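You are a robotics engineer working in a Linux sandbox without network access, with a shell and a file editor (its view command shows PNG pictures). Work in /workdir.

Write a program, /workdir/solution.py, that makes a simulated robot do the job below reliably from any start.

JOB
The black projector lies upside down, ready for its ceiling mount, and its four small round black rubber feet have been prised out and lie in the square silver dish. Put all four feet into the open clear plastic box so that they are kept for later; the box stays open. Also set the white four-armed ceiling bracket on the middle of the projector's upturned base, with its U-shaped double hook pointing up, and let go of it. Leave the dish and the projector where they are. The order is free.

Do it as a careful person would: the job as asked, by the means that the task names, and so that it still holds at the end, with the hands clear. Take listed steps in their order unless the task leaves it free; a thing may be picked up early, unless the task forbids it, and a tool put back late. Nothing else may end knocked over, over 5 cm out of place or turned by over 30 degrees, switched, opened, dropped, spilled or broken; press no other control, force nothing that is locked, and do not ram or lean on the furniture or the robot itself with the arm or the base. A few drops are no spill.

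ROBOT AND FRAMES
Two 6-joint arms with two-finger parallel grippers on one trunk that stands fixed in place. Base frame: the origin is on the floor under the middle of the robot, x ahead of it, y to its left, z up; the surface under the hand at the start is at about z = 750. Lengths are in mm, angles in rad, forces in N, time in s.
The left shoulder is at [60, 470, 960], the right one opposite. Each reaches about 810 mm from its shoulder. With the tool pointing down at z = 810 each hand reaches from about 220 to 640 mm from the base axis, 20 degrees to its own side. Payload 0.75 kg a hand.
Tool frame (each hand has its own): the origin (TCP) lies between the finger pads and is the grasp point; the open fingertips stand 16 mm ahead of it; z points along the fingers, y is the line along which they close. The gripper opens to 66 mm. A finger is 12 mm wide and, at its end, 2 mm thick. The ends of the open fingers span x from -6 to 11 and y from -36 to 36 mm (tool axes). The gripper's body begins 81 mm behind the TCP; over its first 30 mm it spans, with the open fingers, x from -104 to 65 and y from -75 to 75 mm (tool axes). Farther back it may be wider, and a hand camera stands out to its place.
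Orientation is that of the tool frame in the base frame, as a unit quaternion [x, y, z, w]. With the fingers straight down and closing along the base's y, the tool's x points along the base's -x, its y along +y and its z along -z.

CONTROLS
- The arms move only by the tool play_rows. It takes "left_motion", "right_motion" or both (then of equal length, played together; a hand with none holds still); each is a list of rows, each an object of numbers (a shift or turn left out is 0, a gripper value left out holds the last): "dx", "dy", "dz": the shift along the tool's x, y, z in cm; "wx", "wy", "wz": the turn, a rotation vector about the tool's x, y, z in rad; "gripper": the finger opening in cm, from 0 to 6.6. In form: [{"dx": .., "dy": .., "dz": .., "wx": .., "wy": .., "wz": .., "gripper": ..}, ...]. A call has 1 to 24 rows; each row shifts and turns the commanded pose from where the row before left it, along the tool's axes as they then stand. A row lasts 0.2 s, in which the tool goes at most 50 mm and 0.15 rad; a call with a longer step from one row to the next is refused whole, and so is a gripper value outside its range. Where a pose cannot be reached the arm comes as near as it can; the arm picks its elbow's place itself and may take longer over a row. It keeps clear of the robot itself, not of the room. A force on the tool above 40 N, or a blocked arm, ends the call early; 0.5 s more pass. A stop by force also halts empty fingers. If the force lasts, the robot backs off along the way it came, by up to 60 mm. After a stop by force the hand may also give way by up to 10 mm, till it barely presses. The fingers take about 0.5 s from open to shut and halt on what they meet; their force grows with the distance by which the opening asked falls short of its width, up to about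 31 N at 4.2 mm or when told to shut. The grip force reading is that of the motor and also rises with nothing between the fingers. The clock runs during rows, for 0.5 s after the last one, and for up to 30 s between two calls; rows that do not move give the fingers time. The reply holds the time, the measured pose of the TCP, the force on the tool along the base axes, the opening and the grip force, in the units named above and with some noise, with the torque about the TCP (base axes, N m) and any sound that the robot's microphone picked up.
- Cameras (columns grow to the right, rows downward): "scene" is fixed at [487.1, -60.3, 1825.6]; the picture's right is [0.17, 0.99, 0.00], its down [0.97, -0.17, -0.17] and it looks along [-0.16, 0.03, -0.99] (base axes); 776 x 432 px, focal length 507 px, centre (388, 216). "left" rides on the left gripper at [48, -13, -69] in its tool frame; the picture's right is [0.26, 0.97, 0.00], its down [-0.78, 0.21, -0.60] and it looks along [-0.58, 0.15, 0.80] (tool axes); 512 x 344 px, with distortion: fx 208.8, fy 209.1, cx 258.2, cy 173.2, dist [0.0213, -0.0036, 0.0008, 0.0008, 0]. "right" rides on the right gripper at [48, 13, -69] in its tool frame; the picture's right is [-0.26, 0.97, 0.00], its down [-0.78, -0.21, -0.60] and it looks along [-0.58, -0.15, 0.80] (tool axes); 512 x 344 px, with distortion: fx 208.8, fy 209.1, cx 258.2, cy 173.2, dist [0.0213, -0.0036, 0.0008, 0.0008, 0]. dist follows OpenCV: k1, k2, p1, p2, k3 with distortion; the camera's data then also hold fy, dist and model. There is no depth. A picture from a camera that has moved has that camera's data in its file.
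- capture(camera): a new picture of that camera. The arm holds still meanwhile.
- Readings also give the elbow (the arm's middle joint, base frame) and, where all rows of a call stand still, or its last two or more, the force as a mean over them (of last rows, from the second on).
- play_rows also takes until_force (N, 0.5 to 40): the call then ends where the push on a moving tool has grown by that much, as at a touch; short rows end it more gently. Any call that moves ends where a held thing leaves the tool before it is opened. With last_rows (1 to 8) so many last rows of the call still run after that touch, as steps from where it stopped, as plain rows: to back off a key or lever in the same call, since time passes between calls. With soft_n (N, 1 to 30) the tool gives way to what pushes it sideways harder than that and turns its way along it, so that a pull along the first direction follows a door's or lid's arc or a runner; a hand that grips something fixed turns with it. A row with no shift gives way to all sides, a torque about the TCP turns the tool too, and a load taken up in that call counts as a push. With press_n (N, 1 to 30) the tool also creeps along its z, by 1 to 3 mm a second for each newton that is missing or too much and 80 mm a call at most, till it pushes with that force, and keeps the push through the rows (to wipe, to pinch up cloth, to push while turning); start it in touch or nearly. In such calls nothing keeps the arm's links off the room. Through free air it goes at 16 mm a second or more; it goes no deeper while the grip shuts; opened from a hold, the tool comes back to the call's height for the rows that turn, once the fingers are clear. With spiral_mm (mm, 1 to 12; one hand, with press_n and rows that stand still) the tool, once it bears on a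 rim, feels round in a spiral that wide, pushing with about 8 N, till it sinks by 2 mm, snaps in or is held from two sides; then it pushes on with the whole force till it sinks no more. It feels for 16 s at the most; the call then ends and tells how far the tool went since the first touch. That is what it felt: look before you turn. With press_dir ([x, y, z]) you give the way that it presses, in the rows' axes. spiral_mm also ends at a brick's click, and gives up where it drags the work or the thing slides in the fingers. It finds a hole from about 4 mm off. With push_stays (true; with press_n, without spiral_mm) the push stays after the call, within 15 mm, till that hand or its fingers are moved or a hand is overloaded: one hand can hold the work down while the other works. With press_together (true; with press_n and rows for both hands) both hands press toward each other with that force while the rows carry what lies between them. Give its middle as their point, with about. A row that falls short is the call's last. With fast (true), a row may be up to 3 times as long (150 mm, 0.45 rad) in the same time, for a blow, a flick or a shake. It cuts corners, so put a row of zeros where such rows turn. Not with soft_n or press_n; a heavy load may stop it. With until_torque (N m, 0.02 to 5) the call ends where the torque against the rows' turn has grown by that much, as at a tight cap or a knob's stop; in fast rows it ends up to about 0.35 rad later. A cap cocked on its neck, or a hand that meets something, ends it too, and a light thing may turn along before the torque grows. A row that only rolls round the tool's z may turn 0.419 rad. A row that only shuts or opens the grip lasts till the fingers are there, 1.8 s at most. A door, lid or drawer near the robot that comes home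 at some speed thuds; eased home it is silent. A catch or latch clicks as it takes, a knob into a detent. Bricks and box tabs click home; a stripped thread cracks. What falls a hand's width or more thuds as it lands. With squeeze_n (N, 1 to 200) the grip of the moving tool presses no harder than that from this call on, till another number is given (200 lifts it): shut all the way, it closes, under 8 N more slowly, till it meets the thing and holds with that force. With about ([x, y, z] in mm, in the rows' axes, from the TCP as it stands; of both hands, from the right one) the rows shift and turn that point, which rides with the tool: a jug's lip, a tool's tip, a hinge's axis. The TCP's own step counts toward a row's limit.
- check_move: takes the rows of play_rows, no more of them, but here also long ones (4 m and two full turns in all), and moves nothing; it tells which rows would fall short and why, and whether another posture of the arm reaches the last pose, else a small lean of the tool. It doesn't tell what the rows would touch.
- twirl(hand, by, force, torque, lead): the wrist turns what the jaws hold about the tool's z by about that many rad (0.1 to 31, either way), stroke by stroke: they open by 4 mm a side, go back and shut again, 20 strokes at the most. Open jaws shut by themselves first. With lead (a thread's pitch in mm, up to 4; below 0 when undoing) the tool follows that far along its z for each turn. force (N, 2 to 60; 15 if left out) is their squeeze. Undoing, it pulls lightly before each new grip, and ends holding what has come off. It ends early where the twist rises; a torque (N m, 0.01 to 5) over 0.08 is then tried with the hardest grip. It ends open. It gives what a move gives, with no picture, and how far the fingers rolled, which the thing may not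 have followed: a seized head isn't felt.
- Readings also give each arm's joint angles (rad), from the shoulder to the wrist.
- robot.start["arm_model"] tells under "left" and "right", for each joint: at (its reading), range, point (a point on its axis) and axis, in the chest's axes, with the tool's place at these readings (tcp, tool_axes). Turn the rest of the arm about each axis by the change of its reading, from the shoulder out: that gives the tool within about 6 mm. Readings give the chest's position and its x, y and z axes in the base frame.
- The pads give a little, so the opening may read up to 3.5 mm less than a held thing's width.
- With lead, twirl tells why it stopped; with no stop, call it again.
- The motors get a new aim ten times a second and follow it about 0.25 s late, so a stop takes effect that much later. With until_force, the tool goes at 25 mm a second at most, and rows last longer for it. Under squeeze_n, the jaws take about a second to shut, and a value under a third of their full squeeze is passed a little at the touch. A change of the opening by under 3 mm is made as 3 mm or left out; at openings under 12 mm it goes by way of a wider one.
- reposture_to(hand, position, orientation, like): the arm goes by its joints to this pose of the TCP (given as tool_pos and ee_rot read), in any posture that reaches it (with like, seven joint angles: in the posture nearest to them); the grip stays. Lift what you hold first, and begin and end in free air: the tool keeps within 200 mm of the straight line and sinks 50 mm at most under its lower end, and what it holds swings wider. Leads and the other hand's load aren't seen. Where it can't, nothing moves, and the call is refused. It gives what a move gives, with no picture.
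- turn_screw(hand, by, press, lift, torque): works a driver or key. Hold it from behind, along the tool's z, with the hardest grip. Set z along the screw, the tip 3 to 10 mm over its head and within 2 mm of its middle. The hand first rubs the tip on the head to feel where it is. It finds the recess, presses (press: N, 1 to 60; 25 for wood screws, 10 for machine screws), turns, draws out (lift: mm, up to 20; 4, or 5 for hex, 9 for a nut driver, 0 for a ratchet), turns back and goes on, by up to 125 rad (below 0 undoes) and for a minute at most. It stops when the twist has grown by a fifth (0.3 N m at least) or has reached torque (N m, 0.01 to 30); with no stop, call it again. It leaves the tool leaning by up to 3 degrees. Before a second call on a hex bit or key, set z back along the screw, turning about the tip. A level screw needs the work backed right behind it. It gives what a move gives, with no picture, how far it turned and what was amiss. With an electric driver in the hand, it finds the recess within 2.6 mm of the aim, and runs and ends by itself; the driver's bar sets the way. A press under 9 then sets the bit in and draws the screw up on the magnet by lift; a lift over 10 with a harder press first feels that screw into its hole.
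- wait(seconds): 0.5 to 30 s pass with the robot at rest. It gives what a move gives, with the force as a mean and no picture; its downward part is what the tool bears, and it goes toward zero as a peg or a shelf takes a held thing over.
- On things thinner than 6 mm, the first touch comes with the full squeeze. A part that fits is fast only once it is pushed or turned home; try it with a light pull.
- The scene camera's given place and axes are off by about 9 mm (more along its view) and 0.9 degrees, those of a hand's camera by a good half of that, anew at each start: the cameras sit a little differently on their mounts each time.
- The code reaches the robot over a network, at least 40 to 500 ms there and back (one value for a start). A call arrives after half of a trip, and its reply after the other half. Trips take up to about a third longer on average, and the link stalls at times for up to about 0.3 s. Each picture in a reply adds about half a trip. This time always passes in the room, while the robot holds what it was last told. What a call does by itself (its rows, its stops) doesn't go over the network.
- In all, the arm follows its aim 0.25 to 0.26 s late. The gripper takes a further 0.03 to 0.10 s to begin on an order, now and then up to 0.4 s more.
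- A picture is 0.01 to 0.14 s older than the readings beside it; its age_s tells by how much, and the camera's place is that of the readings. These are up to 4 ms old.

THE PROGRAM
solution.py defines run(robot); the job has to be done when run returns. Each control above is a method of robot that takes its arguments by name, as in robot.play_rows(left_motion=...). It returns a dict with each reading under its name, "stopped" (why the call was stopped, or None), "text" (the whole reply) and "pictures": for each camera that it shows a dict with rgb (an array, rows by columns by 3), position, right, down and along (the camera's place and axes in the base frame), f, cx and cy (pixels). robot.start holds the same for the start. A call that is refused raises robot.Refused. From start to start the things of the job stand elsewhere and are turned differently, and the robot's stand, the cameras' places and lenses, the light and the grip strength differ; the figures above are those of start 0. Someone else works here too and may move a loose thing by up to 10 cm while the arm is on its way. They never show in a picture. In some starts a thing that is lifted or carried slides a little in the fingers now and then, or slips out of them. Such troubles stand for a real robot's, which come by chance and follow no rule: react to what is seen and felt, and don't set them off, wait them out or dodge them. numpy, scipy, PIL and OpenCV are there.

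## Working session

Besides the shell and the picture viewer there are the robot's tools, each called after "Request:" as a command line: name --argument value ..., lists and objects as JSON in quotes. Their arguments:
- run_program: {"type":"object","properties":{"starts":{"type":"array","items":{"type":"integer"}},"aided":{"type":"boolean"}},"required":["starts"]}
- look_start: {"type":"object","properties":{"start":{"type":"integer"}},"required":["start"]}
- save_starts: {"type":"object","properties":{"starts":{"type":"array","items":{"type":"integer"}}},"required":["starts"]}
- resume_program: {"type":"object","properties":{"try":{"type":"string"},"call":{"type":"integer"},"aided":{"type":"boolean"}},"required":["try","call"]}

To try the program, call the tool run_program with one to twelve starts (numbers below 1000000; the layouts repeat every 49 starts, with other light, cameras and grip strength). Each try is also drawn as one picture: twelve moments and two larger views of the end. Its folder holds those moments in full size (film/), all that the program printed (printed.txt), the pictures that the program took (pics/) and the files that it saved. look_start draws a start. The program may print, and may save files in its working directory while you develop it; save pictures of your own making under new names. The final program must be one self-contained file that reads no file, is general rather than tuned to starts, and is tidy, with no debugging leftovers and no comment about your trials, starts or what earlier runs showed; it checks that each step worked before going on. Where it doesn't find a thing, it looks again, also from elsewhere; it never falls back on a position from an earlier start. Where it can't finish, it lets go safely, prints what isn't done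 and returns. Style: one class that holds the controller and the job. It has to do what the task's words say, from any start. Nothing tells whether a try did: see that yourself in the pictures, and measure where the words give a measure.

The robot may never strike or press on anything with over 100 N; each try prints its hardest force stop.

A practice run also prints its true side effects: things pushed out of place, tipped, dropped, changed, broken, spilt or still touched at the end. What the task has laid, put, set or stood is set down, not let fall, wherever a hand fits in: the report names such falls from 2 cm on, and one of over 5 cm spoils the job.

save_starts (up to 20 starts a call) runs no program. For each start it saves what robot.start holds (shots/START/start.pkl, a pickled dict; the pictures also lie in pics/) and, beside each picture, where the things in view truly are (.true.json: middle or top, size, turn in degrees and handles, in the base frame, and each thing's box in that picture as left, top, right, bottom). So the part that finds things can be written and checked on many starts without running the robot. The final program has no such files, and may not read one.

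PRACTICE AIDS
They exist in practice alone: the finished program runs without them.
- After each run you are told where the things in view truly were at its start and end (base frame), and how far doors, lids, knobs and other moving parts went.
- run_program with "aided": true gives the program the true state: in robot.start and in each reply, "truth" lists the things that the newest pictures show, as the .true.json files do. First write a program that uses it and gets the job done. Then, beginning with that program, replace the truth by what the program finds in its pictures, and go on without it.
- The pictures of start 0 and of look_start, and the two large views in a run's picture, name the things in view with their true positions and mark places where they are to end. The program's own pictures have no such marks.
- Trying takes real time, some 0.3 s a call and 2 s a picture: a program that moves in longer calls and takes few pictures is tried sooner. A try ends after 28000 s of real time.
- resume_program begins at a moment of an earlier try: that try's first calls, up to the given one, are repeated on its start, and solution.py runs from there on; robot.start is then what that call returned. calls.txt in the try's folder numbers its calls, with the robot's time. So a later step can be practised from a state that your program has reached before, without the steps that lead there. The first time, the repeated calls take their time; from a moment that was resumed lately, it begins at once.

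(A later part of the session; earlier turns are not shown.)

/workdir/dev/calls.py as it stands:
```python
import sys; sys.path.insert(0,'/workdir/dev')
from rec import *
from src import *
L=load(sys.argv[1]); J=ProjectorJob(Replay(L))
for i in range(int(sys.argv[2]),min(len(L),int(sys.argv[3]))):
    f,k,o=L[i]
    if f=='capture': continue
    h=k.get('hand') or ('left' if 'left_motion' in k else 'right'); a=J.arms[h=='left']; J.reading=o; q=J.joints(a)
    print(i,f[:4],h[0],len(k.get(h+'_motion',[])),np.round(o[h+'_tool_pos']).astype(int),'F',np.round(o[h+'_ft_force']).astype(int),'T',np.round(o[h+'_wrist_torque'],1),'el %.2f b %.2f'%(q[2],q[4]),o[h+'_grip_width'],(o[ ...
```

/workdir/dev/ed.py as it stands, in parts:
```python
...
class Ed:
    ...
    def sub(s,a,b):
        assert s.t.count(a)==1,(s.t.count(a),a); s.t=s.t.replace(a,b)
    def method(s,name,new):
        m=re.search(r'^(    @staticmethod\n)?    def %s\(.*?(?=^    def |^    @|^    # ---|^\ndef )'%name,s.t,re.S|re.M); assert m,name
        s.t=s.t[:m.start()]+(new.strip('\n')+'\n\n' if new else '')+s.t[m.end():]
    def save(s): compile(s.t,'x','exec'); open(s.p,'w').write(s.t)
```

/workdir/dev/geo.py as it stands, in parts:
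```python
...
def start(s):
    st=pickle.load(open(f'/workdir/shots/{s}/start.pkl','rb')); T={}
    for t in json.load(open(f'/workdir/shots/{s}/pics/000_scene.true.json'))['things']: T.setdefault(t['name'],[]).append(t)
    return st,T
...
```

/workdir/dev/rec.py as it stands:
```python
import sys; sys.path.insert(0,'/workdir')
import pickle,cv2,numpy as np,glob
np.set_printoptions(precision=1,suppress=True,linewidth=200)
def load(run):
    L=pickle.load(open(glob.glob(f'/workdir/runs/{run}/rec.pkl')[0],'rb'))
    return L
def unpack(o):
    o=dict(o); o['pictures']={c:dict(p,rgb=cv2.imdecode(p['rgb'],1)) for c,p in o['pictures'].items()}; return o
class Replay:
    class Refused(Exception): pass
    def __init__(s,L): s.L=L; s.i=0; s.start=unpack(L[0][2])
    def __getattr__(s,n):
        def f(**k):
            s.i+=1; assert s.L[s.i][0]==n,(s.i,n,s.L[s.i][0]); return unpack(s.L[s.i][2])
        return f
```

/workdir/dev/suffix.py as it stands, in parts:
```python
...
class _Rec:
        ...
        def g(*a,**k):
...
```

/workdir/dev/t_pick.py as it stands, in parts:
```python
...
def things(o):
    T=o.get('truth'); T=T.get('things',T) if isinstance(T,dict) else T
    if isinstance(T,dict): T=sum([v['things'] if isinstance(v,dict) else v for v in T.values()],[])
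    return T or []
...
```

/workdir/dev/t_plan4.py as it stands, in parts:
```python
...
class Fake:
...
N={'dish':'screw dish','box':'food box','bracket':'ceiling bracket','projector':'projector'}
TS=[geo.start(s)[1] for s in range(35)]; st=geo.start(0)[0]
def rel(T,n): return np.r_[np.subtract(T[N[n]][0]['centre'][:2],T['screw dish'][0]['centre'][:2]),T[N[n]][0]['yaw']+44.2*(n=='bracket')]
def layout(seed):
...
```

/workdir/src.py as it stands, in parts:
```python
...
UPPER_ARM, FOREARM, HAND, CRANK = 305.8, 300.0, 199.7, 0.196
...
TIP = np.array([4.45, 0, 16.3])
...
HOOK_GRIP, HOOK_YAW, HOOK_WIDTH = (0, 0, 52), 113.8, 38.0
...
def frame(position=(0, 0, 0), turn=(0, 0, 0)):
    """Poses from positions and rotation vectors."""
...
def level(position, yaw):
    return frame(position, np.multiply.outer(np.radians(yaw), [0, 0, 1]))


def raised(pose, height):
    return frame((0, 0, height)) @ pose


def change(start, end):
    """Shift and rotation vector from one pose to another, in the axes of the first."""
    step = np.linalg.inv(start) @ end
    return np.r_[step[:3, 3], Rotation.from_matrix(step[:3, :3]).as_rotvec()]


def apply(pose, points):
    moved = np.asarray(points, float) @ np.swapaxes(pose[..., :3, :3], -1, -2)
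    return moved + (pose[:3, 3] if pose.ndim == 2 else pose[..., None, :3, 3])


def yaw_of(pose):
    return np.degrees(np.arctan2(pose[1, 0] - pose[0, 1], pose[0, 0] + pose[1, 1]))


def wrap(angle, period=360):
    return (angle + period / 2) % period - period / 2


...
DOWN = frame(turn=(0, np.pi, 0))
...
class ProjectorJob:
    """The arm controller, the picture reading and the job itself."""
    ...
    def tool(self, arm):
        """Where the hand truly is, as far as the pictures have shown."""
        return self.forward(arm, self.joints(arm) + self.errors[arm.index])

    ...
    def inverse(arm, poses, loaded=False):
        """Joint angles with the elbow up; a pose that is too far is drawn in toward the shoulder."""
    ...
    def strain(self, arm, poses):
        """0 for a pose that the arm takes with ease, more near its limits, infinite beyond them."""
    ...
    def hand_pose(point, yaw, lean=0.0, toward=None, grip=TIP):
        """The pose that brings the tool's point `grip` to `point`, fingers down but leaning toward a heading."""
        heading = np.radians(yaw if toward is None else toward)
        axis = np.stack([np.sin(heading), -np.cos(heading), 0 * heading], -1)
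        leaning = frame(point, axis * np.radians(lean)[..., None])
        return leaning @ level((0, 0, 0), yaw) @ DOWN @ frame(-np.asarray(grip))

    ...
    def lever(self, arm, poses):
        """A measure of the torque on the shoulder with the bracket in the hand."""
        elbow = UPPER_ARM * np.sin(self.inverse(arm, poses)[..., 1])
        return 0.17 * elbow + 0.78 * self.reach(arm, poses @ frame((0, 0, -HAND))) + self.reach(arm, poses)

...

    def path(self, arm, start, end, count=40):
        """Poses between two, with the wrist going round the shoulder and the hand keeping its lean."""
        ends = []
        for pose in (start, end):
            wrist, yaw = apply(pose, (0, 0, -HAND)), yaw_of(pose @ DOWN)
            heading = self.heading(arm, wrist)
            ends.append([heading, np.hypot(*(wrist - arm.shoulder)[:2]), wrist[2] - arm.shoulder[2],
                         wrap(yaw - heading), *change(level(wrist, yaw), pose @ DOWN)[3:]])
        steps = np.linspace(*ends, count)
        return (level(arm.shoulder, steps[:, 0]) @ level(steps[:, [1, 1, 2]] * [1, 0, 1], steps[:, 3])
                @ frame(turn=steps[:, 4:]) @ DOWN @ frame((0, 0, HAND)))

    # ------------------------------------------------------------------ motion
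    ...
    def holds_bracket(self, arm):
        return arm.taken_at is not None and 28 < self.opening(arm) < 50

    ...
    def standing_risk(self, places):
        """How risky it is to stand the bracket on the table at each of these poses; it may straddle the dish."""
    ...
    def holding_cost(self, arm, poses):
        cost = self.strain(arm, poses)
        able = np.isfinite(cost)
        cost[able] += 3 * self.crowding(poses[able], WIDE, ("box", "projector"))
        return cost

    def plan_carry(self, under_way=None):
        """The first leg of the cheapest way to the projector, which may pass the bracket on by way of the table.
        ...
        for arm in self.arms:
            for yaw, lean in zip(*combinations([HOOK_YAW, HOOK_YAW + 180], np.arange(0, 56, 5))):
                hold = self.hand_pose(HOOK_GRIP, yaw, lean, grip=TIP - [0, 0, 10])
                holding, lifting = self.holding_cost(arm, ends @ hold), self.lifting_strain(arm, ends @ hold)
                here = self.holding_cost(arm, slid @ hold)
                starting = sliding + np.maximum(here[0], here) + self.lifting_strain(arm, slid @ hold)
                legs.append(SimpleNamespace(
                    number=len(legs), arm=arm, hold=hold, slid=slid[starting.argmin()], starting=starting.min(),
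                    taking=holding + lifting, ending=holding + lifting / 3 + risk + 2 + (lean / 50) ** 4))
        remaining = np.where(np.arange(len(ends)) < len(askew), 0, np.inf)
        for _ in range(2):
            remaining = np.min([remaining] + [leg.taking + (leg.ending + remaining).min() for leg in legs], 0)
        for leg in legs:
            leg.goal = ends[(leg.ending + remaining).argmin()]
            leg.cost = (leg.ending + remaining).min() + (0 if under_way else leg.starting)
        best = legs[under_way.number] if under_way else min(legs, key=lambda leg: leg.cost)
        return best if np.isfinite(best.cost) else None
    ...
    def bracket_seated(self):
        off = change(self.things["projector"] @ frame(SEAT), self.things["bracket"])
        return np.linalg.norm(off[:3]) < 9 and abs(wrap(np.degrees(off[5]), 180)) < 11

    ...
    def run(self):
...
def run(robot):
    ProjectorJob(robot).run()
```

```bash
cd /workdir && export OMP_NUM_THREADS=1; python dev/calls.py 033_start34 0 12; python - <<'E'
import sys; sys.path.insert(0,'dev')
from rec import *
from src import *
import glob,pickle
L=load('033_start34'); J=ProjectorJob(Replay(L))
print(J.reading['left_tool_pos'],J.reading['left_ft_force'],J.reading['left_joint angles'], J.arms[1].shoulder)
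print(L[0][0],L[1][0],L[1][1])
for p in sorted(glob.glob('shots/*/start.pkl'),key=lambda p:int(p.split('/')[1])):
    s=pickle.load(open(p,'rb'))
    print(p.split('/')[1], np.round(s['left_tool_pos']),s['left_joint angles'][3], np.round(s['right_tool_pos']),s['right_joint angles'][3], end=' | ')
E
```

```text
0 star r 0 [ 396 -470 1037] F [0 0 0] T [ 0.  0. -0.] el 1.53 b 1.49 65.9 
1 repo r 0 [ 396 -470 1036] F [ 0 -1  3] T [-0.  -0.1 -0. ] el 1.53 b 1.49 65.9 
2 play r 9 [ 267 -611 1066] F [ 3  0 -1] T [-0.1  0.  -0. ] el 1.72 b 1.59 65.9 
3 repo l 0 [345  20 956] F [ 6 -9  6] T [0.3 0.3 0. ] el 0.42 b 1.83 65.9 
4 play l 24 [350  18 973] F [-19  28 -11] T [-0.3 -0.2  0. ] el 0.45 b 1.78 65.9  row 3 (left hand): the force on th
5 play l 2 [350  17 972] F [-18  27  -9] T [-0.4 -0.2 -0. ] el 0.44 b 1.79 65.9 
6 repo l 0 [349  18 968] F [ 4 -7  8] T [ 0.3  0.2 -0. ] el 0.44 b 1.79 65.9 
7 play l 8 [ 334   41 1030] F [ 4 -6  2] T [0.2 0.1 0. ] el 0.46 b 1.89 65.9 
8 play l 22 [ 266  612 1066] F [6 3 3] T [ 0.1 -0.   0.1] el 1.72 b 1.59 65.9 
10 play r 18 [ 500 -262  923] F [1 1 0] T [-0.2  0.2 -0. ] el 1.11 b 1.34 65.9 
[353.6, 6.7, 994.3] [2.9, -4.2, 1.1] [1.005, 0.824, 0.0, 0.497, 0.002, 1.834, 1.002] [ 60.1 470.  960. ]
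start reposture_to {'hand': 'right', 'position': [395.4112292800781, -469.72753790999474, 1036.2908866641992], 'like': [0.002, -0.068, 0.0, 1.73, -0.002, 1.492, 0.002], 'orientation': [-8.489766865280307e-05, 0.9999802572907592, -0.0010087947680102736, -0.0062016251264445064]}
0 [353.  28. 994.] 0.759 [ 389. -368. 1090.] 1.518 | 1 [ 287.   41. 1057.] 0.867 [ 354. -224. 1018.] 1.593 | 2 [ 284.   58. 1068.] 0.948 [ 382. -254. 1042.] 1.504 | 3 [ 315.  162. 1047.] 1.431 [ 318. -157. 1086.] 1.265 | 4 [ 341.   95. 1047.] 1.051 [ 396. -470. 1037.] 1.728 | 5 [ 285.   51. 1044.] 1.012 [ 403. -322. 1073.] 1.463 | 6 [ 347.   71. 1027.] 0.97 [ 357. -219. 1074.] 1.389 | 7 [ 349.   61. 1019.] 0.925 [ 336. -250. 1114.] 1.391 | 8 [343.  88. 995.] 1.189 [ 395. -276. 1058.] 1.454 | 9 [ 279.   79. 1056.] 1.141 [ 421. -290. 1034.] 1.461 | 10 [333. 121. 996.] 1.374 [ 358. -216. 1033.] 1.513 | 11 [340. 100. 995.] 1.258 [ 295. -196. 1114.] 1.356 | 12 [ 338.  107. 1033.] 1.178 [ 318. -157. 1041.] 1.421 | 13 [347.  72. 995.] 1.091 [ 328. -261. 1111.] 1.461 | 14 [ 341.   93. 1028.] 1.112 [ 307. -176. 1100.] 1.307 | 15 [334. 118. 996.] 1.354 [ 320. -153. 1046.] 1.388 | 16 [346.  74. 995.] 1.103 [ 313. -165. 1042.] 1.466 | 17 [ 346.   73. 1042.] 0.918 [ 314. -163. 1047.] 1.438 | 18 [ 266.  116. 1071.] 1.297 [ 271. -102. 1068.] 1.234 | 19 [373. 191. 996.] 1.491 [ 370. -196. 1036.] 1.4 | 20 [348.  63. 996.] 1.031 [ 291. -203. 1113.] 1.395 | 21 [323. 144. 996.] 1.494 [ 316. -161. 1100.] 1.22 | 22 [ 290.    8. 1058.] 0.503 [ 317. -273. 1114.] 1.504 | 23 [ 338.  106. 1043.] 1.131 [ 359. -215. 1028.] 1.525 | 24 [ 283.   63. 1049.] 1.073 [ 296. -195. 1121.] 1.318 | 25 [ 332.  123. 1042.] 1.239 [ 314. -164. 1051.] 1.426 | 26 [ 264.  119. 1084.] 1.267 [ 317. -158. 1038.] 1.443 | 27 [ 272.  101. 1076.] 1.197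 [ 335. -114. 1025.] 1.25 | 28 [328. 132. 997.] 1.429 [ 368. -199. 1032.] 1.433 | 29 [ 287.   44. 1059.] 0.89 [ 383. -268. 1017.] 1.606 | 30 [374. 187. 997.] 1.477 [ 332. -124. 1057.] 1.189 | 31 [ 354.   22. 1023.] 0.489 [ 413. -301. 1043.] 1.48 | 32 [ 274.   96. 1070.] 1.189 [ 318. -154. 1026.] 1.463 | 33 [ 287.   44. 1060.] 0.878 [ 290. -202. 1103.] 1.433 | 34 [354.   7. 994.] 0.497 [ 396. -470. 1037.] 1.73 | 
```

```bash
cd /workdir && export OMP_NUM_THREADS=1; grep -n "take_bracket\|carry_\|plan_carry\|free_hand\|let_go" runs/033_start63/trace.txt | tail -22 | cut -c1-170; cat dev/t_plan3.py
```

```text
53: 26   let_go(R) -> None
94: 48   let_go(R) -> None
135: 70   let_go(R) -> None
176: 92   let_go(R) -> None
199: 98  plan_carry() -> leg(R hold<-0.3 0.6 59.7 y113.8 t30.0> slid<548.6 -176.2 750.0 y-46.3 t0.0> goal<411.0 -47.0 750.0 y-108.0 t0.0>)
200: 98  take_bracket(leg(R hold<-0.3 0.6 59.7 y113.8 t30.0> slid<548.6 -176.2 750.0 y-46.3 t0.0> goal<411.0 -47.0 750.0 y-108.0 t0.0>)) -> True
214:106  carry_bracket(leg(R hold<-0.3 0.6 59.7 y113.8 t30.0> slid<548.6 -176.2 750.0 y-46.3 t0.0> goal<411.0 -47.0 750.0 y-108.0 t0.0>)) -> None
215:106   carry_over(R, <411.7 -46.9 809.7 y5.8 t30.0>) -> None
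239:120   let_go(R) -> None
256:125  plan_carry() -> leg(L hold<1.1 -2.4 59.3 y113.8 t55.0> slid<412.1 -43.6 750.0 y-109.0 t0.0> goal<488.5 274.6 862.0 y132.4 t0.0>)
257:125  take_bracket(leg(L hold<1.1 -2.4 59.3 y113.8 t55.0> slid<412.1 -43.6 750.0 y-109.0 t0.0> goal<488.5 274.6 862.0 y132.4 t0.0>)) -> True
272:135  carry_bracket(leg(L hold<1.1 -2.4 59.3 y113.8 t55.0> slid<412.1 -43.6 750.0 y-109.0 t0.0> goal<488.5 274.6 862.0 y132.4 t0.0>)) CUT stopped in row 21 (left hand)
273:135   carry_over(L, <489.5 277.0 921.3 y-113.8 t55.0>) CUT stopped in row 21 (left hand): the force on the tool passed 
277:138 free_hand(L) -> None
278:138  carry_over(L, <409.3 -44.5 808.6 y5.0 t54.9>) CUT stopped in row 13 (left hand): the force on the tool passed 
307:165  let_go(L) -> None
324:170  plan_carry() -> None
import sys,time; sys.path.insert(0,'/workdir/dev'); sys.path.insert(0,'/workdir')
import geo,pickle
from solution import *
from solution import _fmt
class Fake:
    def __init__(s,st): s.start=st; s.next=st
    def capture(s,camera): return s.next
N={'dish':'screw dish','box':'food box','bracket':'ceiling bracket','projector':'projector'}
for s in map(int,sys.argv[1:]) if sys.argv[1:] else range(35):
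    st,T=geo.start(s); J=ProjectorJob(Fake(st))
    for n,m in N.items(): t=T[m][0]; J.things[n]=level((*t['centre'][:2],750),t['yaw']+44.2*(n=='bracket'))
    d=J.things['dish'][:3,3]
    J.bare_wood=lambda g:(np.uint8((g[...,0]>d[0]-100)&(g[...,0]<d[0]+380)&~((g[...,0]>d[0]+300)&(abs(g[...,1]-d[1]+240)<12))),d[0]-100)
    o=[]
    for k in range(4):
        leg=J.plan_carry()
        if leg is None: o.append('NONE'); break
        sl=np.linalg.norm((leg.slid-J.things['bracket'])[:3,3]); g=np.array([leg.slid@leg.hold,leg.goal@leg.hold]); J.things['bracket']=B=leg.goal
        E=apply(B,J.models['bracket'].edges[:,:3])
        o.append('c%.1f %s t%d%s T%d/%d cr %.1f/%.1f'%(leg.cost,leg.arm.name[0],np.degrees(np.arccos(-leg.hold[2,2]))+.5,' SLIDE%d'%sl if sl else '',*J.lever(leg.arm,g),*J.crowding(g,66,('box','projector')))+('' if B[2,3]>800 else ' (%d,%d) gap %d dish %d'%(*B[:2,3],J.gap(E,('box','projector')).min(),J.outside('dish',E[E[:,2]<760]).min())))
        if J.bracket_seated(): break
    print(s,' | '.join(o))
```

```bash
cd /workdir && export OMP_NUM_THREADS=1; python dev/calls.py 033_start63 133 146; python dev/calls.py 033_start63 163 171; python dev/t_plan3.py 2>&1 | cut -c1-200; python - <<'E'
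import sys; sys.path.insert(0,'dev')
from rec import *
from src import *
L=load('033_start63'); J=ProjectorJob(Replay(L)); a=J.arms[1]
J.reading=L[136][2]; s=J.tool(a)
e=J.hand_pose((489.5,277,s[2,3]),-113.8,55,grip=(0,0,0))
P=J.path(a,s,e,12)
for p in P: print(np.round(p[:3,3]),np.round(J.inverse(a,p),2),round(J.lever(a,p)))
E
```

```text
133 play l 4 [406 -51 813] F [-5 16  1] T [-0.2 -0.  -0.3] el 0.77 b 1.12 66.0 
134 play l 2 [406 -50 813] F [-1  2  0] T [ 0.4 -0.2  0.2] el 0.76 b 1.13 37.8 
135 play l 24 [404 -44 961] F [  0   2 -13] T [-0.2 -0.2 -0.3] el 0.72 b 1.27 37.8 
136 play l 4 [404 -45 963] F [-6 19 -8] T [-0.1 -0.2 -0.3] el 0.71 b 1.27 37.8 
137 play l 24 [549 -19 945] F [-7  8 -3] T [-0.3 -0.2 -0.1] el 0.91 b 0.41 37.8  row 21 (left hand): the force on t
138 repo l 0 [548 -18 931] F [ 2 -2  1] T [-0.2 -0.1 -0. ] el 0.91 b 0.41 37.8 
139 play l 13 [548 -19 935] F [ 1 -1 -1] T [-0.2 -0.3 -0.1] el 0.89 b 0.44 37.8  row 13 (left hand): the force on t
140 repo l 0 [547 -17 921] F [ 2 -2  0] T [-0.2 -0.2 -0.1] el 0.89 b 0.45 37.8 
141 play l 11 [547 -18 924] F [ 11 -12  -8] T [-0.2 -0.2 -0.1] el 0.90 b 0.44 37.8 
142 play l 9 [547 -19 914] F [ 2 -2 -8] T [-0.2 -0.3 -0.1] el 0.91 b 0.41 37.8 
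143 play l 6 [548 -20 916] F [ 12 -14  -4] T [0.4 0.2 0.1] el 0.91 b 0.40 37.8 
144 play l 9 [547 -19 904] F [ 6 -6 -6] T [0.3 0.3 0.1] el 0.92 b 0.39 37.8 
145 play l 5 [548 -19 905] F [ 9 -9 -4] T [0.  0.2 0. ] el 0.92 b 0.38 37.8 
163 play l 9 [547 -22 811] F [ 10 -14  -7] T [0.2 0.4 0.2] el 0.95 b 0.18 37.8 
164 play l 9 [548 -23 810] F [ 2  1 -2] T [-0.4  0.1 -0.2] el 0.95 b 0.18 37.8 
165 play l 2 [548 -23 810] F [ 1  0 -2] T [-0.2 -0.2 -0.2] el 0.96 b 0.17 65.7 
166 play l 9 [547 -22 889] F [ 6 -7 -1] T [0.  0.1 0.1] el 0.95 b 0.30 65.7 
167 play l 24 [ 295  609 1053] F [12  7  4] T [ 0.  -0.3 -0. ] el 1.72 b 1.49 65.7 
168 play l 4 [ 260  615 1065] F [ 3  1 -1] T [0.  0.1 0. ] el 1.73 b 1.59 65.7 
0 c11.1 r t25 T1006/981 cr 0.0/0.0 (402,-29) gap 25 dish 26 | c7.5 l t25 T1076/727 cr 0.5/0.0
1 c7.0 r t40 T1020/1013 cr 0.0/0.0 (402,16) gap 24 dish 22 | c2.5 l t20 T1020/686 cr 0.0/0.0
2 c9.2 r t40 T1020/998 cr 0.0/0.0 (402,-38) gap 63 dish 5 | c3.7 l t30 T1056/735 cr 0.0/0.0
3 c9.3 r t45 SLIDE20 T1023/1000 cr 0.0/0.0 (348,34) gap 9 dish 32 | c2.0 l t20 T961/663 cr 0.0/0.0
4 c13.2 r t30 SLIDE50 T996/1004 cr 0.0/0.0 (402,-56) gap 6 dish 21 | c4.7 l t40 T1067/656 cr 0.0/0.0
5 c8.3 r t30 T997/1004 cr 0.0/0.0 (393,-11) gap 17 dish 13 | c2.3 l t30 T1013/710 cr 0.0/0.0
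6 c5.8 r t40 T1020/1037 cr 0.0/0.0 (411,25) gap 68 dish 25 | c2.1 l t30 T999/670 cr 0.0/0.0
7 c15.9 r t25 T1006/882 cr 0.0/0.0 (384,-101) gap 17 dish 20 | c8.7 l t45 T1104/978 cr 0.0/0.0
8 c9.3 r t40 T1020/998 cr 0.0/0.0 (402,-38) gap 45 dish 5 | c3.7 l t30 T1056/751 cr 0.0/0.0
9 c6.2 r t20 T982/903 cr 0.0/0.0 (303,-29) gap 23 dish 41 | c3.2 l t30 T1021/703 cr 0.0/0.0
10 c7.1 r t25 SLIDE50 T1007/986 cr 0.0/0.0 (357,-2) gap 27 dish 60 | c2.6 l t35 T1014/667 cr 0.0/0.0
11 c14.7 r t40 SLIDE50 T1013/1023 cr 0.0/0.0 (438,-47) gap 58 dish 15 | c6.8 l t40 T1085/869 cr 0.2/0.0
12 c12.3 r t30 T1039/937 cr 0.0/0.2 (384,-56) gap 20 dish 21 | c3.9 l t35 T1056/847 cr 0.0/0.0
13 c14.3 r t35 SLIDE50 T1019/1025 cr 0.1/0.0 (438,-47) gap 54 dish 15 | c6.2 l t45 T1074/782 cr 0.0/0.0
14 c17.5 r t35 SLIDE60 T1001/1036 cr 0.0/0.0 (438,-47) gap 35 dish 19 | c8.0 l t35 T1095/873 cr 0.4/0.0
15 c9.0 r t40 SLIDE30 T1022/998 cr 0.0/0.0 (357,25) gap 9 dish 39 | c2.2 l t25 T982/736 cr 0.0/0.0
16 c5.8 r t40 T1020/1037 cr 0.0/0.0 (411,25) gap 40 dish 25 | c2.1 l t30 T999/700 cr 0.0/0.0
17 c21.2 r t30 T1039/967 cr 0.0/0.2 (384,-47) gap 6 dish 21 | c9.3 l t20 T1081/833 cr 0.9/0.0
18 c9.5 r t30 SLIDE50 T996/1002 cr 0.0/0.0 (402,-20) gap 41 dish 6 | c3.0 l t30 T1036/792 cr 0.0/0.0
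19 c11.7 r t50 T1051/1044 cr 0.0/0.3 (393,7) gap 28 dish 13 | c2.1 l t20 T1006/688 cr 0.0/0.0
20 c12.9 r t40 T1021/940 cr 0.0/0.0 (384,-56) gap 40 dish 20 | c5.5 l t30 T1067/761 cr 0.4/0.0
21 c10.1 r t35 SLIDE39 T1006/995 cr 0.0/0.0 (402,-20) gap 33 dish 6 | c3.6 l t30 T1037/672 cr 0.2/0.0
22 c5.3 r t15 T945/970 cr 0.0/0.0 (357,-20) gap 24 dish 19 | c2.1 l t25 T1009/817 cr 0.0/0.0
23 c8.0 r t40 T1021/926 cr 0.0/0.0 (348,-20) gap 21 dish 35 | c3.7 l t40 T1036/710 cr 0.0/0.0
24 c13.8 r t30 SLIDE60 T1011/983 cr 0.0/0.0 (393,-20) gap 8 dish 34 | c6.3 l t50 T1070/862 cr 0.0/0.0
25 c5.8 r t40 T1020/1037 cr 0.0/0.0 (411,25) gap 89 dish 25 | c2.1 l t30 T1000/534 cr 0.0/0.0
26 c6.6 r t30 SLIDE50 T996/1008 cr 0.0/0.0 (348,25) gap 41 dish 40 | c2.1 l t25 T974/520 cr 0.0/0.0
27 c11.3 r t30 SLIDE30 T1043/1033 cr 0.0/0.2 (393,-2) gap 17 dish 14 | c2.3 l t25 T1007/776 cr 0.1/0.0
28 c7.0 r t30 SLIDE50 T996/993 cr 0.0/0.0 (366,-2) gap 28 dish 51 | c2.4 l t35 T1012/821 cr 0.0/0.0
29 c10.7 r t40 T1020/951 cr 0.0/0.0 (384,-47) gap 20 dish 18 | c3.4 l t35 T1039/812 cr 0.0/0.0
30 c6.6 r t35 SLIDE39 T1004/999 cr 0.0/0.0 (348,25) gap 49 dish 40 | c2.1 l t25 T974/666 cr 0.0/0.0
31 c16.9 r t35 SLIDE39 T998/1038 cr 0.0/0.0 (429,-20) gap 9 dish 19 | c6.1 l t35 T1051/1021 cr 0.7/0.0
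32 c6.6 r t30 SLIDE50 T996/1008 cr 0.0/0.0 (348,25) gap 68 dish 40 | c2.1 l t25 T974/663 cr 0.0/0.0
33 c4.8 r t20 T982/1007 cr 0.0/0.0 (357,16) gap 32 dish 42 | c2.0 l t20 T978/649 cr 0.0/0.0
34 c4.1 r t25 T923/1000 cr 0.0/0.0 (366,16) gap 29 dish 65 | c2.1 l t25 T986/511 cr 0.0/0.0
[404. -44. 963.] [-1.2  1.   0.7  1.   1.3 -1.6] 1097
[456. -49. 963.] [-1.1  1.   0.8  1.   1.  -1.4] 1126
[497. -48. 963.] [-1.   1.   0.8  0.9  0.8 -1.2] 1146
[530. -40. 963.] [-0.9  0.9  0.8  0.7  0.6 -0.9] 1157
[553. -25. 963.] [-0.8  0.9  0.9  0.3  0.4 -0.4] 1157
[566.  -4. 963.] [-0.7  0.9  0.9 -0.3  0.4  0.4] 1147
[571.  26. 963.] [-0.6  0.9  1.  -0.8  0.5  1. ] 1126
[567.  62. 963.] [-0.5  0.9  1.  -1.   0.7  1.3] 1095
[556. 106. 963.] [-0.4  0.8  1.  -1.   0.9  1.5] 1054
[539. 157. 963.] [-0.3  0.8  1.1 -1.   1.2  1.7] 1006
[516. 214. 963.] [-0.2  0.8  1.1 -1.   1.4  1.9] 952
[489. 277. 963.] [-0.1  0.8  1.1 -0.9  1.6  2. ] 895
```

```bash
cd /workdir && export OMP_NUM_THREADS=1; sed -n 308,330p runs/033_start63/trace.txt | cut -c1-200; cat dev/t_plan4.py; cat dev/rec.py; ls runs/033_start63 runs/033_start63/film
```

```text
165   grip(L, 66.0) -> 65.7
166   move(L, <553.2 -17.5 887.0 y-40.3 t51.9>) -> None err [-0.7, 0.5, 5.1] rot 0.4 lag [[0, 5, -4, -9, 3, 3], [-1, 1, 0, 0, -1, 8]] g 65.7
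167 move_bracket() -> True
167  find(bracket, projector) -> True
167   survey() -> (projector, box, dish, bracket)
167    move(L, <264.3 611.6 1066.3 y20.0 t0.0>) -> None err [-1.0, -0.6, -0.4] rot 0.6 lag [[0, 5, -4, -9, 3, 2], [-1, 1, -1, 1, -3, 3]] g 65.7
170    match(viewS, projector, <476.8 266.3 750.0 y-47.6 t0.0>, 20, 10) -> fit(<477.4 265.6 750.6 y-47.5 t1.0> 0.87/1.00)
170    learn(viewS, projector) -> None now <477.5 265.6 750.0 y-47.6 t0.0> errs [-0.3, -8.8, -8.6, 0.5, 0.4, 0.2]
170    match(viewS, box, <394.9 -371.0 750.0 y-69.6 t0.0>, 20, 10) -> fit(<394.9 -371.2 750.1 y-69.6 t0.1> 1.00/1.00)
170    learn(viewS, box) -> None now <394.9 -371.1 750.0 y-69.6 t0.0> errs [-0.3, -8.8, -8.6, 0.5, 0.4, 0.2]
170    match(viewS, dish, <381.0 -43.4 750.0 y0.7 t0.0>, 20, 10) -> fit(<381.4 -42.3 750.8 y1.3 t0.2> 0.94/1.00)
170    learn(viewS, dish) -> None now <381.2 -42.7 750.0 y1.0 t0.0> errs [-0.4, -8.8, -8.6, 0.5, 0.4, 0.2]
170    match(viewS, bracket, <412.2 -44.5 750.0 y-108.8 t0.0>, 20, 10) -> fit(<409.4 -51.2 750.0 y-113.5 t0.1> 0.18/1.00)
170    match(viewS, bracket, <412.2 -44.5 750.0 y-108.8 t0.0>, 140, 180) -> fit(<556.5 -10.5 751.1 y-155.7 t0.2> 0.94/1.00)
170    learn(viewS, bracket) -> None now <556.5 -10.3 750.0 y-155.7 t0.0> errs [-0.4, -8.8, -8.5, 0.5, 0.4, 0.2]
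170  bracket_seated() -> False
170  plan_carry() -> None
import sys,time; sys.path.insert(0,'/workdir/dev'); sys.path.insert(0,'/workdir')
import geo,pickle
from src import *
class Fake:
    def __init__(s,st): s.start=st; s.next=st
N={'dish':'screw dish','box':'food box','bracket':'ceiling bracket','projector':'projector'}
TS=[geo.start(s)[1] for s in range(35)]; st=geo.start(0)[0]
def rel(T,n): return np.r_[np.subtract(T[N[n]][0]['centre'][:2],T['screw dish'][0]['centre'][:2]),T[N[n]][0]['yaw']+44.2*(n=='bracket')]
def layout(seed):
    rng=np.random.default_rng(seed)
    while 1:
        J=ProjectorJob(Fake(st)); d=np.array(TS[rng.integers(35)]['screw dish'][0]['centre'][:2])
        for n in N:
            r=rel(TS[rng.integers(35)],n)+(rng.normal(0,[12,15,8]) if n in('box','projector') else 0); J.things[n]=level((*(d+r[:2]),750),r[2])
        E={n:apply(J.things[n],J.models[n].edges[:,:3]) for n in N}
        if min(J.gap(E[a]*[1,1,0]+[0,0,750],(b,)).min() for a,b in (('dish','box'),('dish','projector'),('bracket','box'),('bracket','projector')))>15: break
    J.bare_wood=lambda g:(np.uint8((g[...,0]>d[0]-100)&(g[...,0]<d[0]+380)&~((g[...,0]>d[0]+300)&(abs(g[...,1]-d[1]+240)<12))),d[0]-100)
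    return J,d
if __name__=='__main__':
  for s in range(int(sys.argv[1]),int(sys.argv[2])):
    J,d=layout(s); o=[]
    for k in range(4):
        leg=J.plan_carry()
        if leg is None: o.append('NONE'); break
        sl=np.linalg.norm((leg.slid-J.things['bracket'])[:3,3]); g=np.array([leg.slid@leg.hold,leg.goal@leg.hold]); J.things['bracket']=B=leg.goal
        E=apply(B,J.models['bracket'].edges[:,:3])
        o.append('c%.1f %s t%d%s T%d/%d cr %.1f/%.1f'%(leg.cost,leg.arm.name[0],np.degrees(np.arccos(-leg.hold[2,2]))+.5,' SLIDE%d'%sl if sl else '',*J.lever(leg.arm,g),*J.crowding(g,66,('box','projector')))+('' if B[2,3]>800 else ' (%d,%d) gap %d dish %d'%(*B[:2,3],J.gap(E,('box','projector')).min(),J.outside('dish',E[E[:,2]<760]).min())))
        if J.bracket_seated(): break
    print(s,d,J.things['projector'][:2,3].round(),' | '.join(o),flush=True)
import sys; sys.path.insert(0,'/workdir')
import pickle,cv2,numpy as np,glob
np.set_printoptions(precision=1,suppress=True,linewidth=200)
def load(run):
    L=pickle.load(open(glob.glob(f'/workdir/runs/{run}/rec.pkl')[0],'rb'))
    return L
def unpack(o):
    o=dict(o); o['pictures']={c:dict(p,rgb=cv2.imdecode(p['rgb'],1)) for c,p in o['pictures'].items()}; return o
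class Replay:
    class Refused(Exception): pass
    def __init__(s,L): s.L=L; s.i=0; s.start=unpack(L[0][2])
    def __getattr__(s,n):
        def f(**k):
            s.i+=1; assert s.L[s.i][0]==n,(s.i,n,s.L[s.i][0]); return unpack(s.L[s.i][2])
        return f
runs/033_start63:
calls.txt
film
film.png
pics
printed.txt
rec.pkl
solution.py
trace.txt

runs/033_start63/film:
00_0s.png
01_20s.png
02_45s.png
03_70s.png
04_95s.png
05_123s.png
06_168s.png
07_197s.png
08_234s.png
09_267s.png
10_316s.png
11_366s.png
```

View /workdir/runs/033_start63/film/11_366s.png

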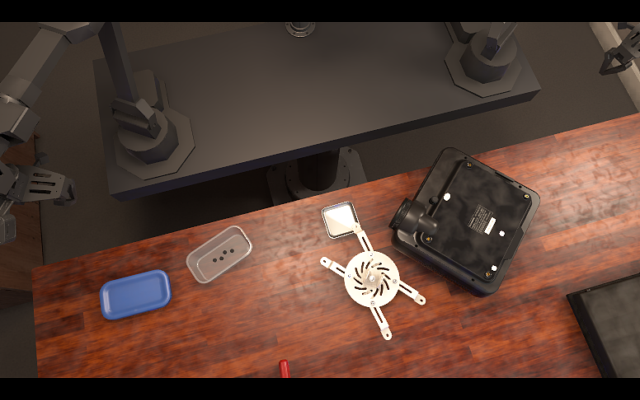

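```bash
cd /workdir && export OMP_NUM_THREADS=1; cat > /tmp/r63.py <<'E'
import sys; sys.path.insert(0,'dev')
from rec import *
from src import *
import pickle
L=load('033_start63'); J=ProjectorJob(Replay(L)); J.run()
J.robot=None
pickle.dump(J,open('/tmp/J63.pkl','wb'))
E
time python /tmp/r63.py; cat > /tmp/r63b.py <<'E'
import sys; sys.path.insert(0,'dev')
from rec import *
from src import *
J=pickle.load(open('/tmp/J63.pkl','rb')); B=J.things['bracket']
np.set_printoptions(precision=2)
for arm in J.arms:
  for yaw in (HOOK_YAW,HOOK_YAW+180):
    for lean in range(0,56,5):
        h=B@J.hand_pose(HOOK_GRIP,yaw,lean,grip=TIP-[0,0,10]); c=J.holding_cost(arm,h[None])[0]
        if np.isfinite(c): print(arm.name,yaw,lean,c,J.inverse(arm,h),J.lever(arm,h))
lengths = np.arange(0, 81, 10)
shifts = apply(level((0, 0, 0), np.arange(0, 360, 20)), np.outer(lengths, [1, 0, 0]))
slid = frame(shifts.reshape(-1, 3)) @ B
print(J.standing_risk(slid).reshape(shifts.shape[:2]))
E
python /tmp/r63b.py
```

```text
move_bracket was cut short: stopped in row 21 (left hand): the force on the tool passed its limit at 40 N (the readings are from after the stop); the commanded pose is now the measured one
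Not done: the bracket was not seen on the middle of the projector.
left 113.8 35 2.07320420349831 [-0.78  1.24  0.62  0.04  0.67 -0.07] 1189.5138059434787
[[ 8.02  8.    8.    1.17  0.14  0.    0.    0.09  1.06]
 [ 8.02  8.    8.    1.01  0.09  0.    0.    0.    0.01]
 [ 8.02  8.    8.    0.88  0.05  0.14  0.68  1.63  2.65]
 [ 8.02  8.02  8.14  1.22  1.2   2.59  5.62   inf   inf]
 [ 8.02  8.13  8.6   2.46   inf   inf   inf   inf   inf]
 [ 8.02  8.27  9.21  3.65   inf   inf   inf   inf   inf]
 [ 8.02  8.43  9.69   inf   inf   inf   inf   inf   inf]
 [ 8.02  8.62 10.16   inf   inf   inf   inf   inf   inf]
 [ 8.02  8.75  9.9  11.3    inf   inf   inf   inf   inf]
 [ 8.02  8.79  9.22  9.69 10.03 10.1  10.52 11.62 12.99]
 [ 8.02  8.71  8.77  8.78  8.74  8.7   8.7   8.7   8.7 ]
 [ 8.02  8.55  8.7   8.7   8.7   8.7   8.7   8.7   9.21]
 [ 8.02  8.32  8.7   8.7   8.7   8.7   8.7   8.7   8.7 ]
 [ 8.02  8.11  8.22  8.37  8.55  8.7   8.7   8.7   8.7 ]
 [ 8.02  8.01  8.    8.    8.    8.    8.    8.    8.  ]
 [ 8.02  8.    8.    8.    8.    8.    1.33  0.66  0.21]
 [ 8.02  8.    8.    8.    1.16  0.29  0.    0.    0.46]
 [ 8.02  8.    8.    1.51  0.32  0.    0.    0.23  1.47]]
real	0m18.071s
user	0m17.051s
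sys	0m0.984s
```

```bash
cd /workdir && export OMP_NUM_THREADS=1; cat dev/ed.py; python - <<'E'
import sys; sys.path.insert(0,'dev')
from ed import Ed
e=Ed()
e.method('path','''    def path(self, arm, start, end, count=40):
        """Poses between two; the hand keeps its lean while the wrist, or a load's middle, goes round the shoulder."""
        ends, pivot = [], np.array([0, 0, -0.4 * HAND if self.holds_bracket(arm) else -HAND])
        for pose in (start, end):
            point, yaw = apply(pose, pivot), yaw_of(pose @ DOWN)
            heading = self.heading(arm, point)
            ends.append([heading, np.hypot(*(point - arm.shoulder)[:2]), point[2] - arm.shoulder[2],
                         wrap(yaw - heading), *change(level(point, yaw), pose @ DOWN)[3:]])
        steps = np.linspace(*ends, count)
        return (level(arm.shoulder, steps[:, 0]) @ level(steps[:, [1, 1, 2]] * [1, 0, 1], steps[:, 3])
                @ frame(turn=steps[:, 4:]) @ DOWN @ frame(-pivot))
''')
e.sub("(lean / 50) ** 4","(lean / 46) ** 8")
e.save()
E
cat > dev/t_plan5.py <<'E'
import sys,time; sys.path.insert(0,'/workdir/dev'); sys.path.insert(0,'/workdir')
from t_plan4 import *
def real(s):
    st,T=geo.start(s); J=ProjectorJob(Fake(st))
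    for n,m in N.items(): t=T[m][0]; J.things[n]=level((*t['centre'][:2],750),t['yaw']+44.2*(n=='bracket'))
    d=J.things['dish'][:3,3]
    J.bare_wood=lambda g:(np.uint8((g[...,0]>d[0]-100)&(g[...,0]<d[0]+380)&~((g[...,0]>d[0]+300)&(abs(g[...,1]-d[1]+240)<12))),d[0]-100)
    return J,d
for s in range(int(sys.argv[2]),int(sys.argv[3])):
    J,d=(real if sys.argv[1]=='r' else layout)(s); o=[]; J.holds_bracket=lambda a:True
    for k in range(4):
        leg=J.plan_carry()
        if leg is None: o.append('NONE'); break
        sl=np.linalg.norm((leg.slid-J.things['bracket'])[:3,3]); g=np.array([leg.slid@leg.hold,leg.goal@leg.hold]); J.things['bracket']=B=leg.goal
        z=963 if B[2,3]>800 else 880
        P=J.path(leg.arm,*[raised(p,z-p[2,3]) for p in g]); Q=J.inverse(leg.arm,P); T=J.lever(leg.arm,P)
        o.append('c%.0f %s%d%s T%d/%d/%d b%.2f'%(leg.cost,leg.arm.name[0],np.degrees(np.arccos(-leg.hold[2,2]))+.5,' S%d'%sl if sl else '',T[0],T.max(),T[-1],Q[:,4].min()))
        if J.bracket_seated(): break
    print(s,' | '.join(o),flush=True)
E
(python dev/t_plan5.py r 0 35 > /tmp/a.txt & python dev/t_plan5.py g 0 35 > /tmp/b.txt; wait); cat /tmp/a.txt; grep -E "NONE|b0\.[0-3]|[rl]5[05]" /tmp/b.txt
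```

```text
import re
class Ed:
    def __init__(s,p='/workdir/src.py'): s.p=p; s.t=open(p).read()
    def sub(s,a,b):
        assert s.t.count(a)==1,(s.t.count(a),a); s.t=s.t.replace(a,b)
    def method(s,name,new):
        m=re.search(r'^(    @staticmethod\n)?    def %s\(.*?(?=^    def |^    @|^    # ---|^\ndef )'%name,s.t,re.S|re.M); assert m,name
        s.t=s.t[:m.start()]+(new.strip('\n')+'\n\n' if new else '')+s.t[m.end():]
    def save(s): compile(s.t,'x','exec'); open(s.p,'w').write(s.t)
0 c11 r30 T993/993/965 b0.74 | c7 l25 T1072/1072/724 b1.08
1 c7 r40 T1016/1016/1009 b0.62 | c3 l20 T1015/1015/683 b1.05
2 c9 r40 T1016/1016/994 b0.72 | c4 l35 T1035/1035/736 b0.72
3 c9 r40 S20 T1028/1028/1002 b0.36 | c2 l25 T953/953/659 b1.21
4 c13 r35 S39 T1000/1003/1003 b0.47 | c5 l40 T1060/1060/652 b0.76
5 c8 r30 T993/1001/1001 b0.85 | c2 l30 T1005/1005/707 b0.75
6 c6 r40 T1016/1033/1033 b0.64 | c2 l30 T992/992/667 b0.70
7 c16 r30 T993/993/872 b0.85 | c9 l45 T1097/1097/977 b0.62
8 c9 r40 T1016/1016/994 b0.72 | c4 l30 T1050/1050/748 b0.83
9 c6 r20 T979/979/898 b0.79 | c3 l30 T1016/1016/700 b1.07
10 c7 r35 S39 T1000/1000/966 b0.46 | c3 l35 T1009/1009/664 b0.56
11 c15 r35 S50 T1015/1022/1022 b0.79 | c7 l40 T1079/1079/867 b0.62
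12 c12 r30 T1036/1036/933 b0.86 | c4 l35 T1049/1049/844 b0.67
13 c14 r35 S50 T1015/1022/1022 b0.79 | c6 l40 T1079/1079/784 b0.70
14 c17 r35 S60 T997/1033/1033 b0.77 | c8 l35 T1090/1090/871 b0.84
15 c9 r40 S30 T1017/1017/994 b0.35 | c2 l30 T975/975/731 b1.17
16 c6 r40 T1016/1033/1033 b0.64 | c2 l30 T992/992/697 b0.71
17 c21 r30 T1036/1036/963 b0.86 | c9 l20 T1077/1077/831 b1.17
18 c9 r35 S39 T1000/1000/991 b0.71 | c3 l30 T1030/1030/789 b0.76
19 c12 r30 S20 T1055/1055/1030 b0.84 | c2 l25 T999/999/678 b0.87
20 c13 r40 T1017/1017/935 b0.72 | c5 l30 T1061/1061/758 b0.91
21 c10 r35 S39 T1002/1002/991 b0.70 | c3 l30 T1030/1030/669 b0.72
22 c5 r15 T941/967/967 b1.00 | c2 l25 T1002/1002/814 b0.88
23 c8 r40 T1016/1016/921 b0.31 | c4 l40 T1031/1031/707 b1.25
24 c14 r35 S60 T997/1022/1022 b0.77 | c6 l40 T1079/1079/872 b0.60
25 c6 r40 T1016/1033/1033 b0.64 | c2 l30 T993/993/531 b1.06
26 c6 r35 S39 T1000/1000/995 b0.47 | c2 l30 T967/967/513 b0.62
27 c11 r30 S30 T1039/1039/1030 b0.82 | c2 l25 T1000/1000/773 b0.91
28 c7 r35 S39 T1000/1000/983 b0.47 | c2 l35 T1006/1006/818 b0.70
29 c10 r40 T1016/1016/947 b0.72 | c3 l35 T1032/1032/809 b0.65
30 c6 r35 S39 T1000/1000/995 b0.47 | c2 l30 T966/966/664 b1.24
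31 c17 r35 S39 T994/1035/1035 b0.82 | c6 l35 T1044/1044/1020 b0.75
32 c6 r35 S39 T1000/1000/995 b0.47 | c2 l30 T967/967/661 b1.25
33 c5 r20 T979/989/989 b0.87 | c2 l25 T977/977/641 b1.10
34 c4 r25 T918/996/996 b0.74 | c2 l25 T980/980/507 b0.92
4 c8 r40 T1016/1016/921 b0.31 | c4 l40 T1031/1031/738 b0.86
12 c9 r40 T1065/1065/1000 b0.38 | c2 l30 T988/988/664 b1.20
13 NONE
17 c9 r40 T1016/1016/921 b0.31 | c4 l40 T1031/1031/763 b1.21
```

```bash
cd /workdir; export OMP_NUM_THREADS=1; grep -n "pivot\|lean / 46" src.py; python - <<'E'
import sys; sys.path.insert(0,'dev')
from t_plan4 import *
J,d=layout(13)
for n,p in J.things.items(): print(n,p[:2,3].round(),round(yaw_of(p)))
B=J.things['bracket']; np.set_printoptions(precision=2,suppress=True)
for arm in J.arms:
  for yaw in (HOOK_YAW,HOOK_YAW+180):
    for lean in range(0,56,5):
        h=B@J.hand_pose(HOOK_GRIP,yaw,lean,grip=TIP-[0,0,10]); c=J.holding_cost(arm,h[None])[0]; s=J.strain(arm,h[None])[0]
        if np.isfinite(s): print(arm.name,yaw,lean,s,c,J.inverse(arm,h),J.lever(arm,h))
for s in range(35):
    T=TS[s]; print(s,np.round(T['screw dish'][0]['centre'][:2]),rel(T,'bracket').round(),rel(T,'box').round(),rel(T,'projector').round())
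E
```

```text
200:        ends, pivot = [], np.array([0, 0, -0.4 * HAND if self.holds_bracket(arm) else -HAND])
202:            point, yaw = apply(pose, pivot), yaw_of(pose @ DOWN)
208:                @ frame(turn=steps[:, 4:]) @ DOWN @ frame(-pivot))
1047:                    taking=holding + lifting, ending=holding + lifting / 3 + risk + 2 + (lean / 46) ** 8))
dish [ 380. -100.] -90
box [ 373. -329.] 179
bracket [ 610. -200.] -46
projector [510. 176.] -82
right 113.8 15 0.2825064949602243 0.2825064949602243 [ 0.4   1.2   0.6   0.2   1.16 -0.85] 1113.3928965294588
right 113.8 20 0.012882610468492036 0.012882610468492036 [ 0.38  1.15  0.73  0.29  1.04 -0.93] 1102.4187821951652
right 113.8 25 0.0 0.0 [ 0.36  1.11  0.83  0.4   0.94 -1.02] 1092.109292927112
right 113.8 30 0.0 0.0 [ 0.33  1.08  0.92  0.52  0.86 -1.14] 1082.5320273151237
right 113.8 35 0.0 0.0 [ 0.31  1.06  0.99  0.67  0.79 -1.28] 1073.7457455861643
right 113.8 40 0.0 0.0 [ 0.29  1.05  1.05  0.83  0.75 -1.44] 1065.7957200317796
right 113.8 45 0.0 0.0 [ 0.27  1.04  1.11  1.    0.73 -1.61] 1058.711860347581
right 113.8 50 0.0 0.0 [ 0.25  1.05  1.15  1.18  0.73 -1.78] 1052.5081857571886
right 113.8 55 0.0 0.0 [ 0.23  1.06  1.18  1.34  0.76 -1.94] 1047.1832992036766
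0 [ 330. -100.] [ 230. -100.  -46.] [  58. -216.  119.] [ 81. 349. -21.]
1 [330. -50.] [ 230. -100.  -46.] [  -5. -236.  138.] [ 84. 345.  -9.]
2 [330. -50.] [ 230. -100.  -46.] [  16. -292.  -49.] [ 77. 344. -52.]
3 [330.   0.] [ 230. -100.  -46.] [  28. -150.  170.] [ 70. 356. -56.]
4 [330.   0.] [ 230. -100.  -46.] [ -23. -223.  163.] [ 10. 236. -90.]
5 [ 330. -100.] [ 230. -100.  -46.] [  29. -162.  -53.] [ 65. 376. -73.]
6 [330. -50.] [ 230. -100.  -46.] [ -29. -296. -108.] [ 89. 460. -49.]
7 [ 330. -100.] [ 230. -100.  -46.] [  33. -230.  -28.] [182. 282. -37.]
8 [330. -50.] [ 230. -100.  -46.] [  -1. -295.  132.] [ 79. 294. -87.]
9 [280. -50.] [ 230. -100.  -46.] [ -22. -259. -111.] [129. 344. -81.]
10 [330.   0.] [ 230. -100.  -46.] [  15. -316.   52.] [ 62. 343. -37.]
11 [380. -50.] [ 230. -100.  -46.] [  25. -229. -141.] [105. 326. -62.]
12 [330. -50.] [ 230. -100.  -46.] [  59. -181.   65.] [ 150.  268. -115.]
13 [380. -50.] [ 230. -100.  -46.] [  62. -245.  179.] [ 94. 307.  -7.]
14 [380. -50.] [ 230. -100.  -46.] [  13. -317.  111.] [ 92. 314. -47.]
15 [330.   0.] [ 230. -100.  -46.] [  39. -156.  129.] [116. 361. -61.]
16 [330. -50.] [ 230. -100.  -46.] [  12. -208.   25.] [ 93. 421. -50.]
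17 [330. -50.] [ 230. -100.  -46.] [  30. -126.    5.] [108. 283. -49.]
18 [330.   0.] [ 230. -100.  -46.] [ 101. -279. -179.] [ 121.  248. -103.]
19 [330.   0.] [ 230. -100.  -46.] [  52. -177.   66.] [ 56. 277. -88.]
20 [330. -50.] [ 230. -100.  -46.] [  35. -278.  -69.] [ 91. 299. -32.]
21 [330.   0.] [ 230. -100.  -46.] [  68. -246.   -4.] [  47.  256. -101.]
22 [ 280. -100.] [ 230. -100.  -46.] [   2. -266.  -86.] [170. 343. -91.]
23 [330. -50.] [ 230. -100.  -46.] [ -13. -268.  -16.] [ 87. 378. -61.]
24 [380. -50.] [ 230. -100.  -46.] [   2. -231.  -32.] [137. 321. -93.]
25 [330. -50.] [ 230. -100.  -46.] [   5. -157.   83.] [ 35. 518.   1.]
26 [330.   0.] [ 230. -100.  -46.] [  58. -229.  118.] [ 32. 425.   2.]
27 [330.   0.] [ 230. -100.  -46.] [  23. -169. -114.] [108. 276. -78.]
28 [330.   0.] [ 230. -100.  -46.] [ -18. -230.  168.] [ 177.  298. -110.]
29 [330. -50.] [ 230. -100.  -46.] [ -41. -315.  -85.] [ 140.  286. -115.]
30 [330.   0.] [ 230. -100.  -46.] [  26. -303.  -23.] [ 84. 406. -46.]
31 [ 380. -100.] [ 230. -100.  -46.] [ -12. -316. -166.] [ 194.  307. -104.]
32 [330.   0.] [ 230. -100.  -46.] [  26. -250.  -69.] [ 85. 433. -40.]
33 [280. -50.] [ 230. -100.  -46.] [  23. -199.  163.] [110. 360. -20.]
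34 [ 280. -100.] [ 230. -100.  -46.] [  37. -177.   61.] [ 66. 434.   3.]
```

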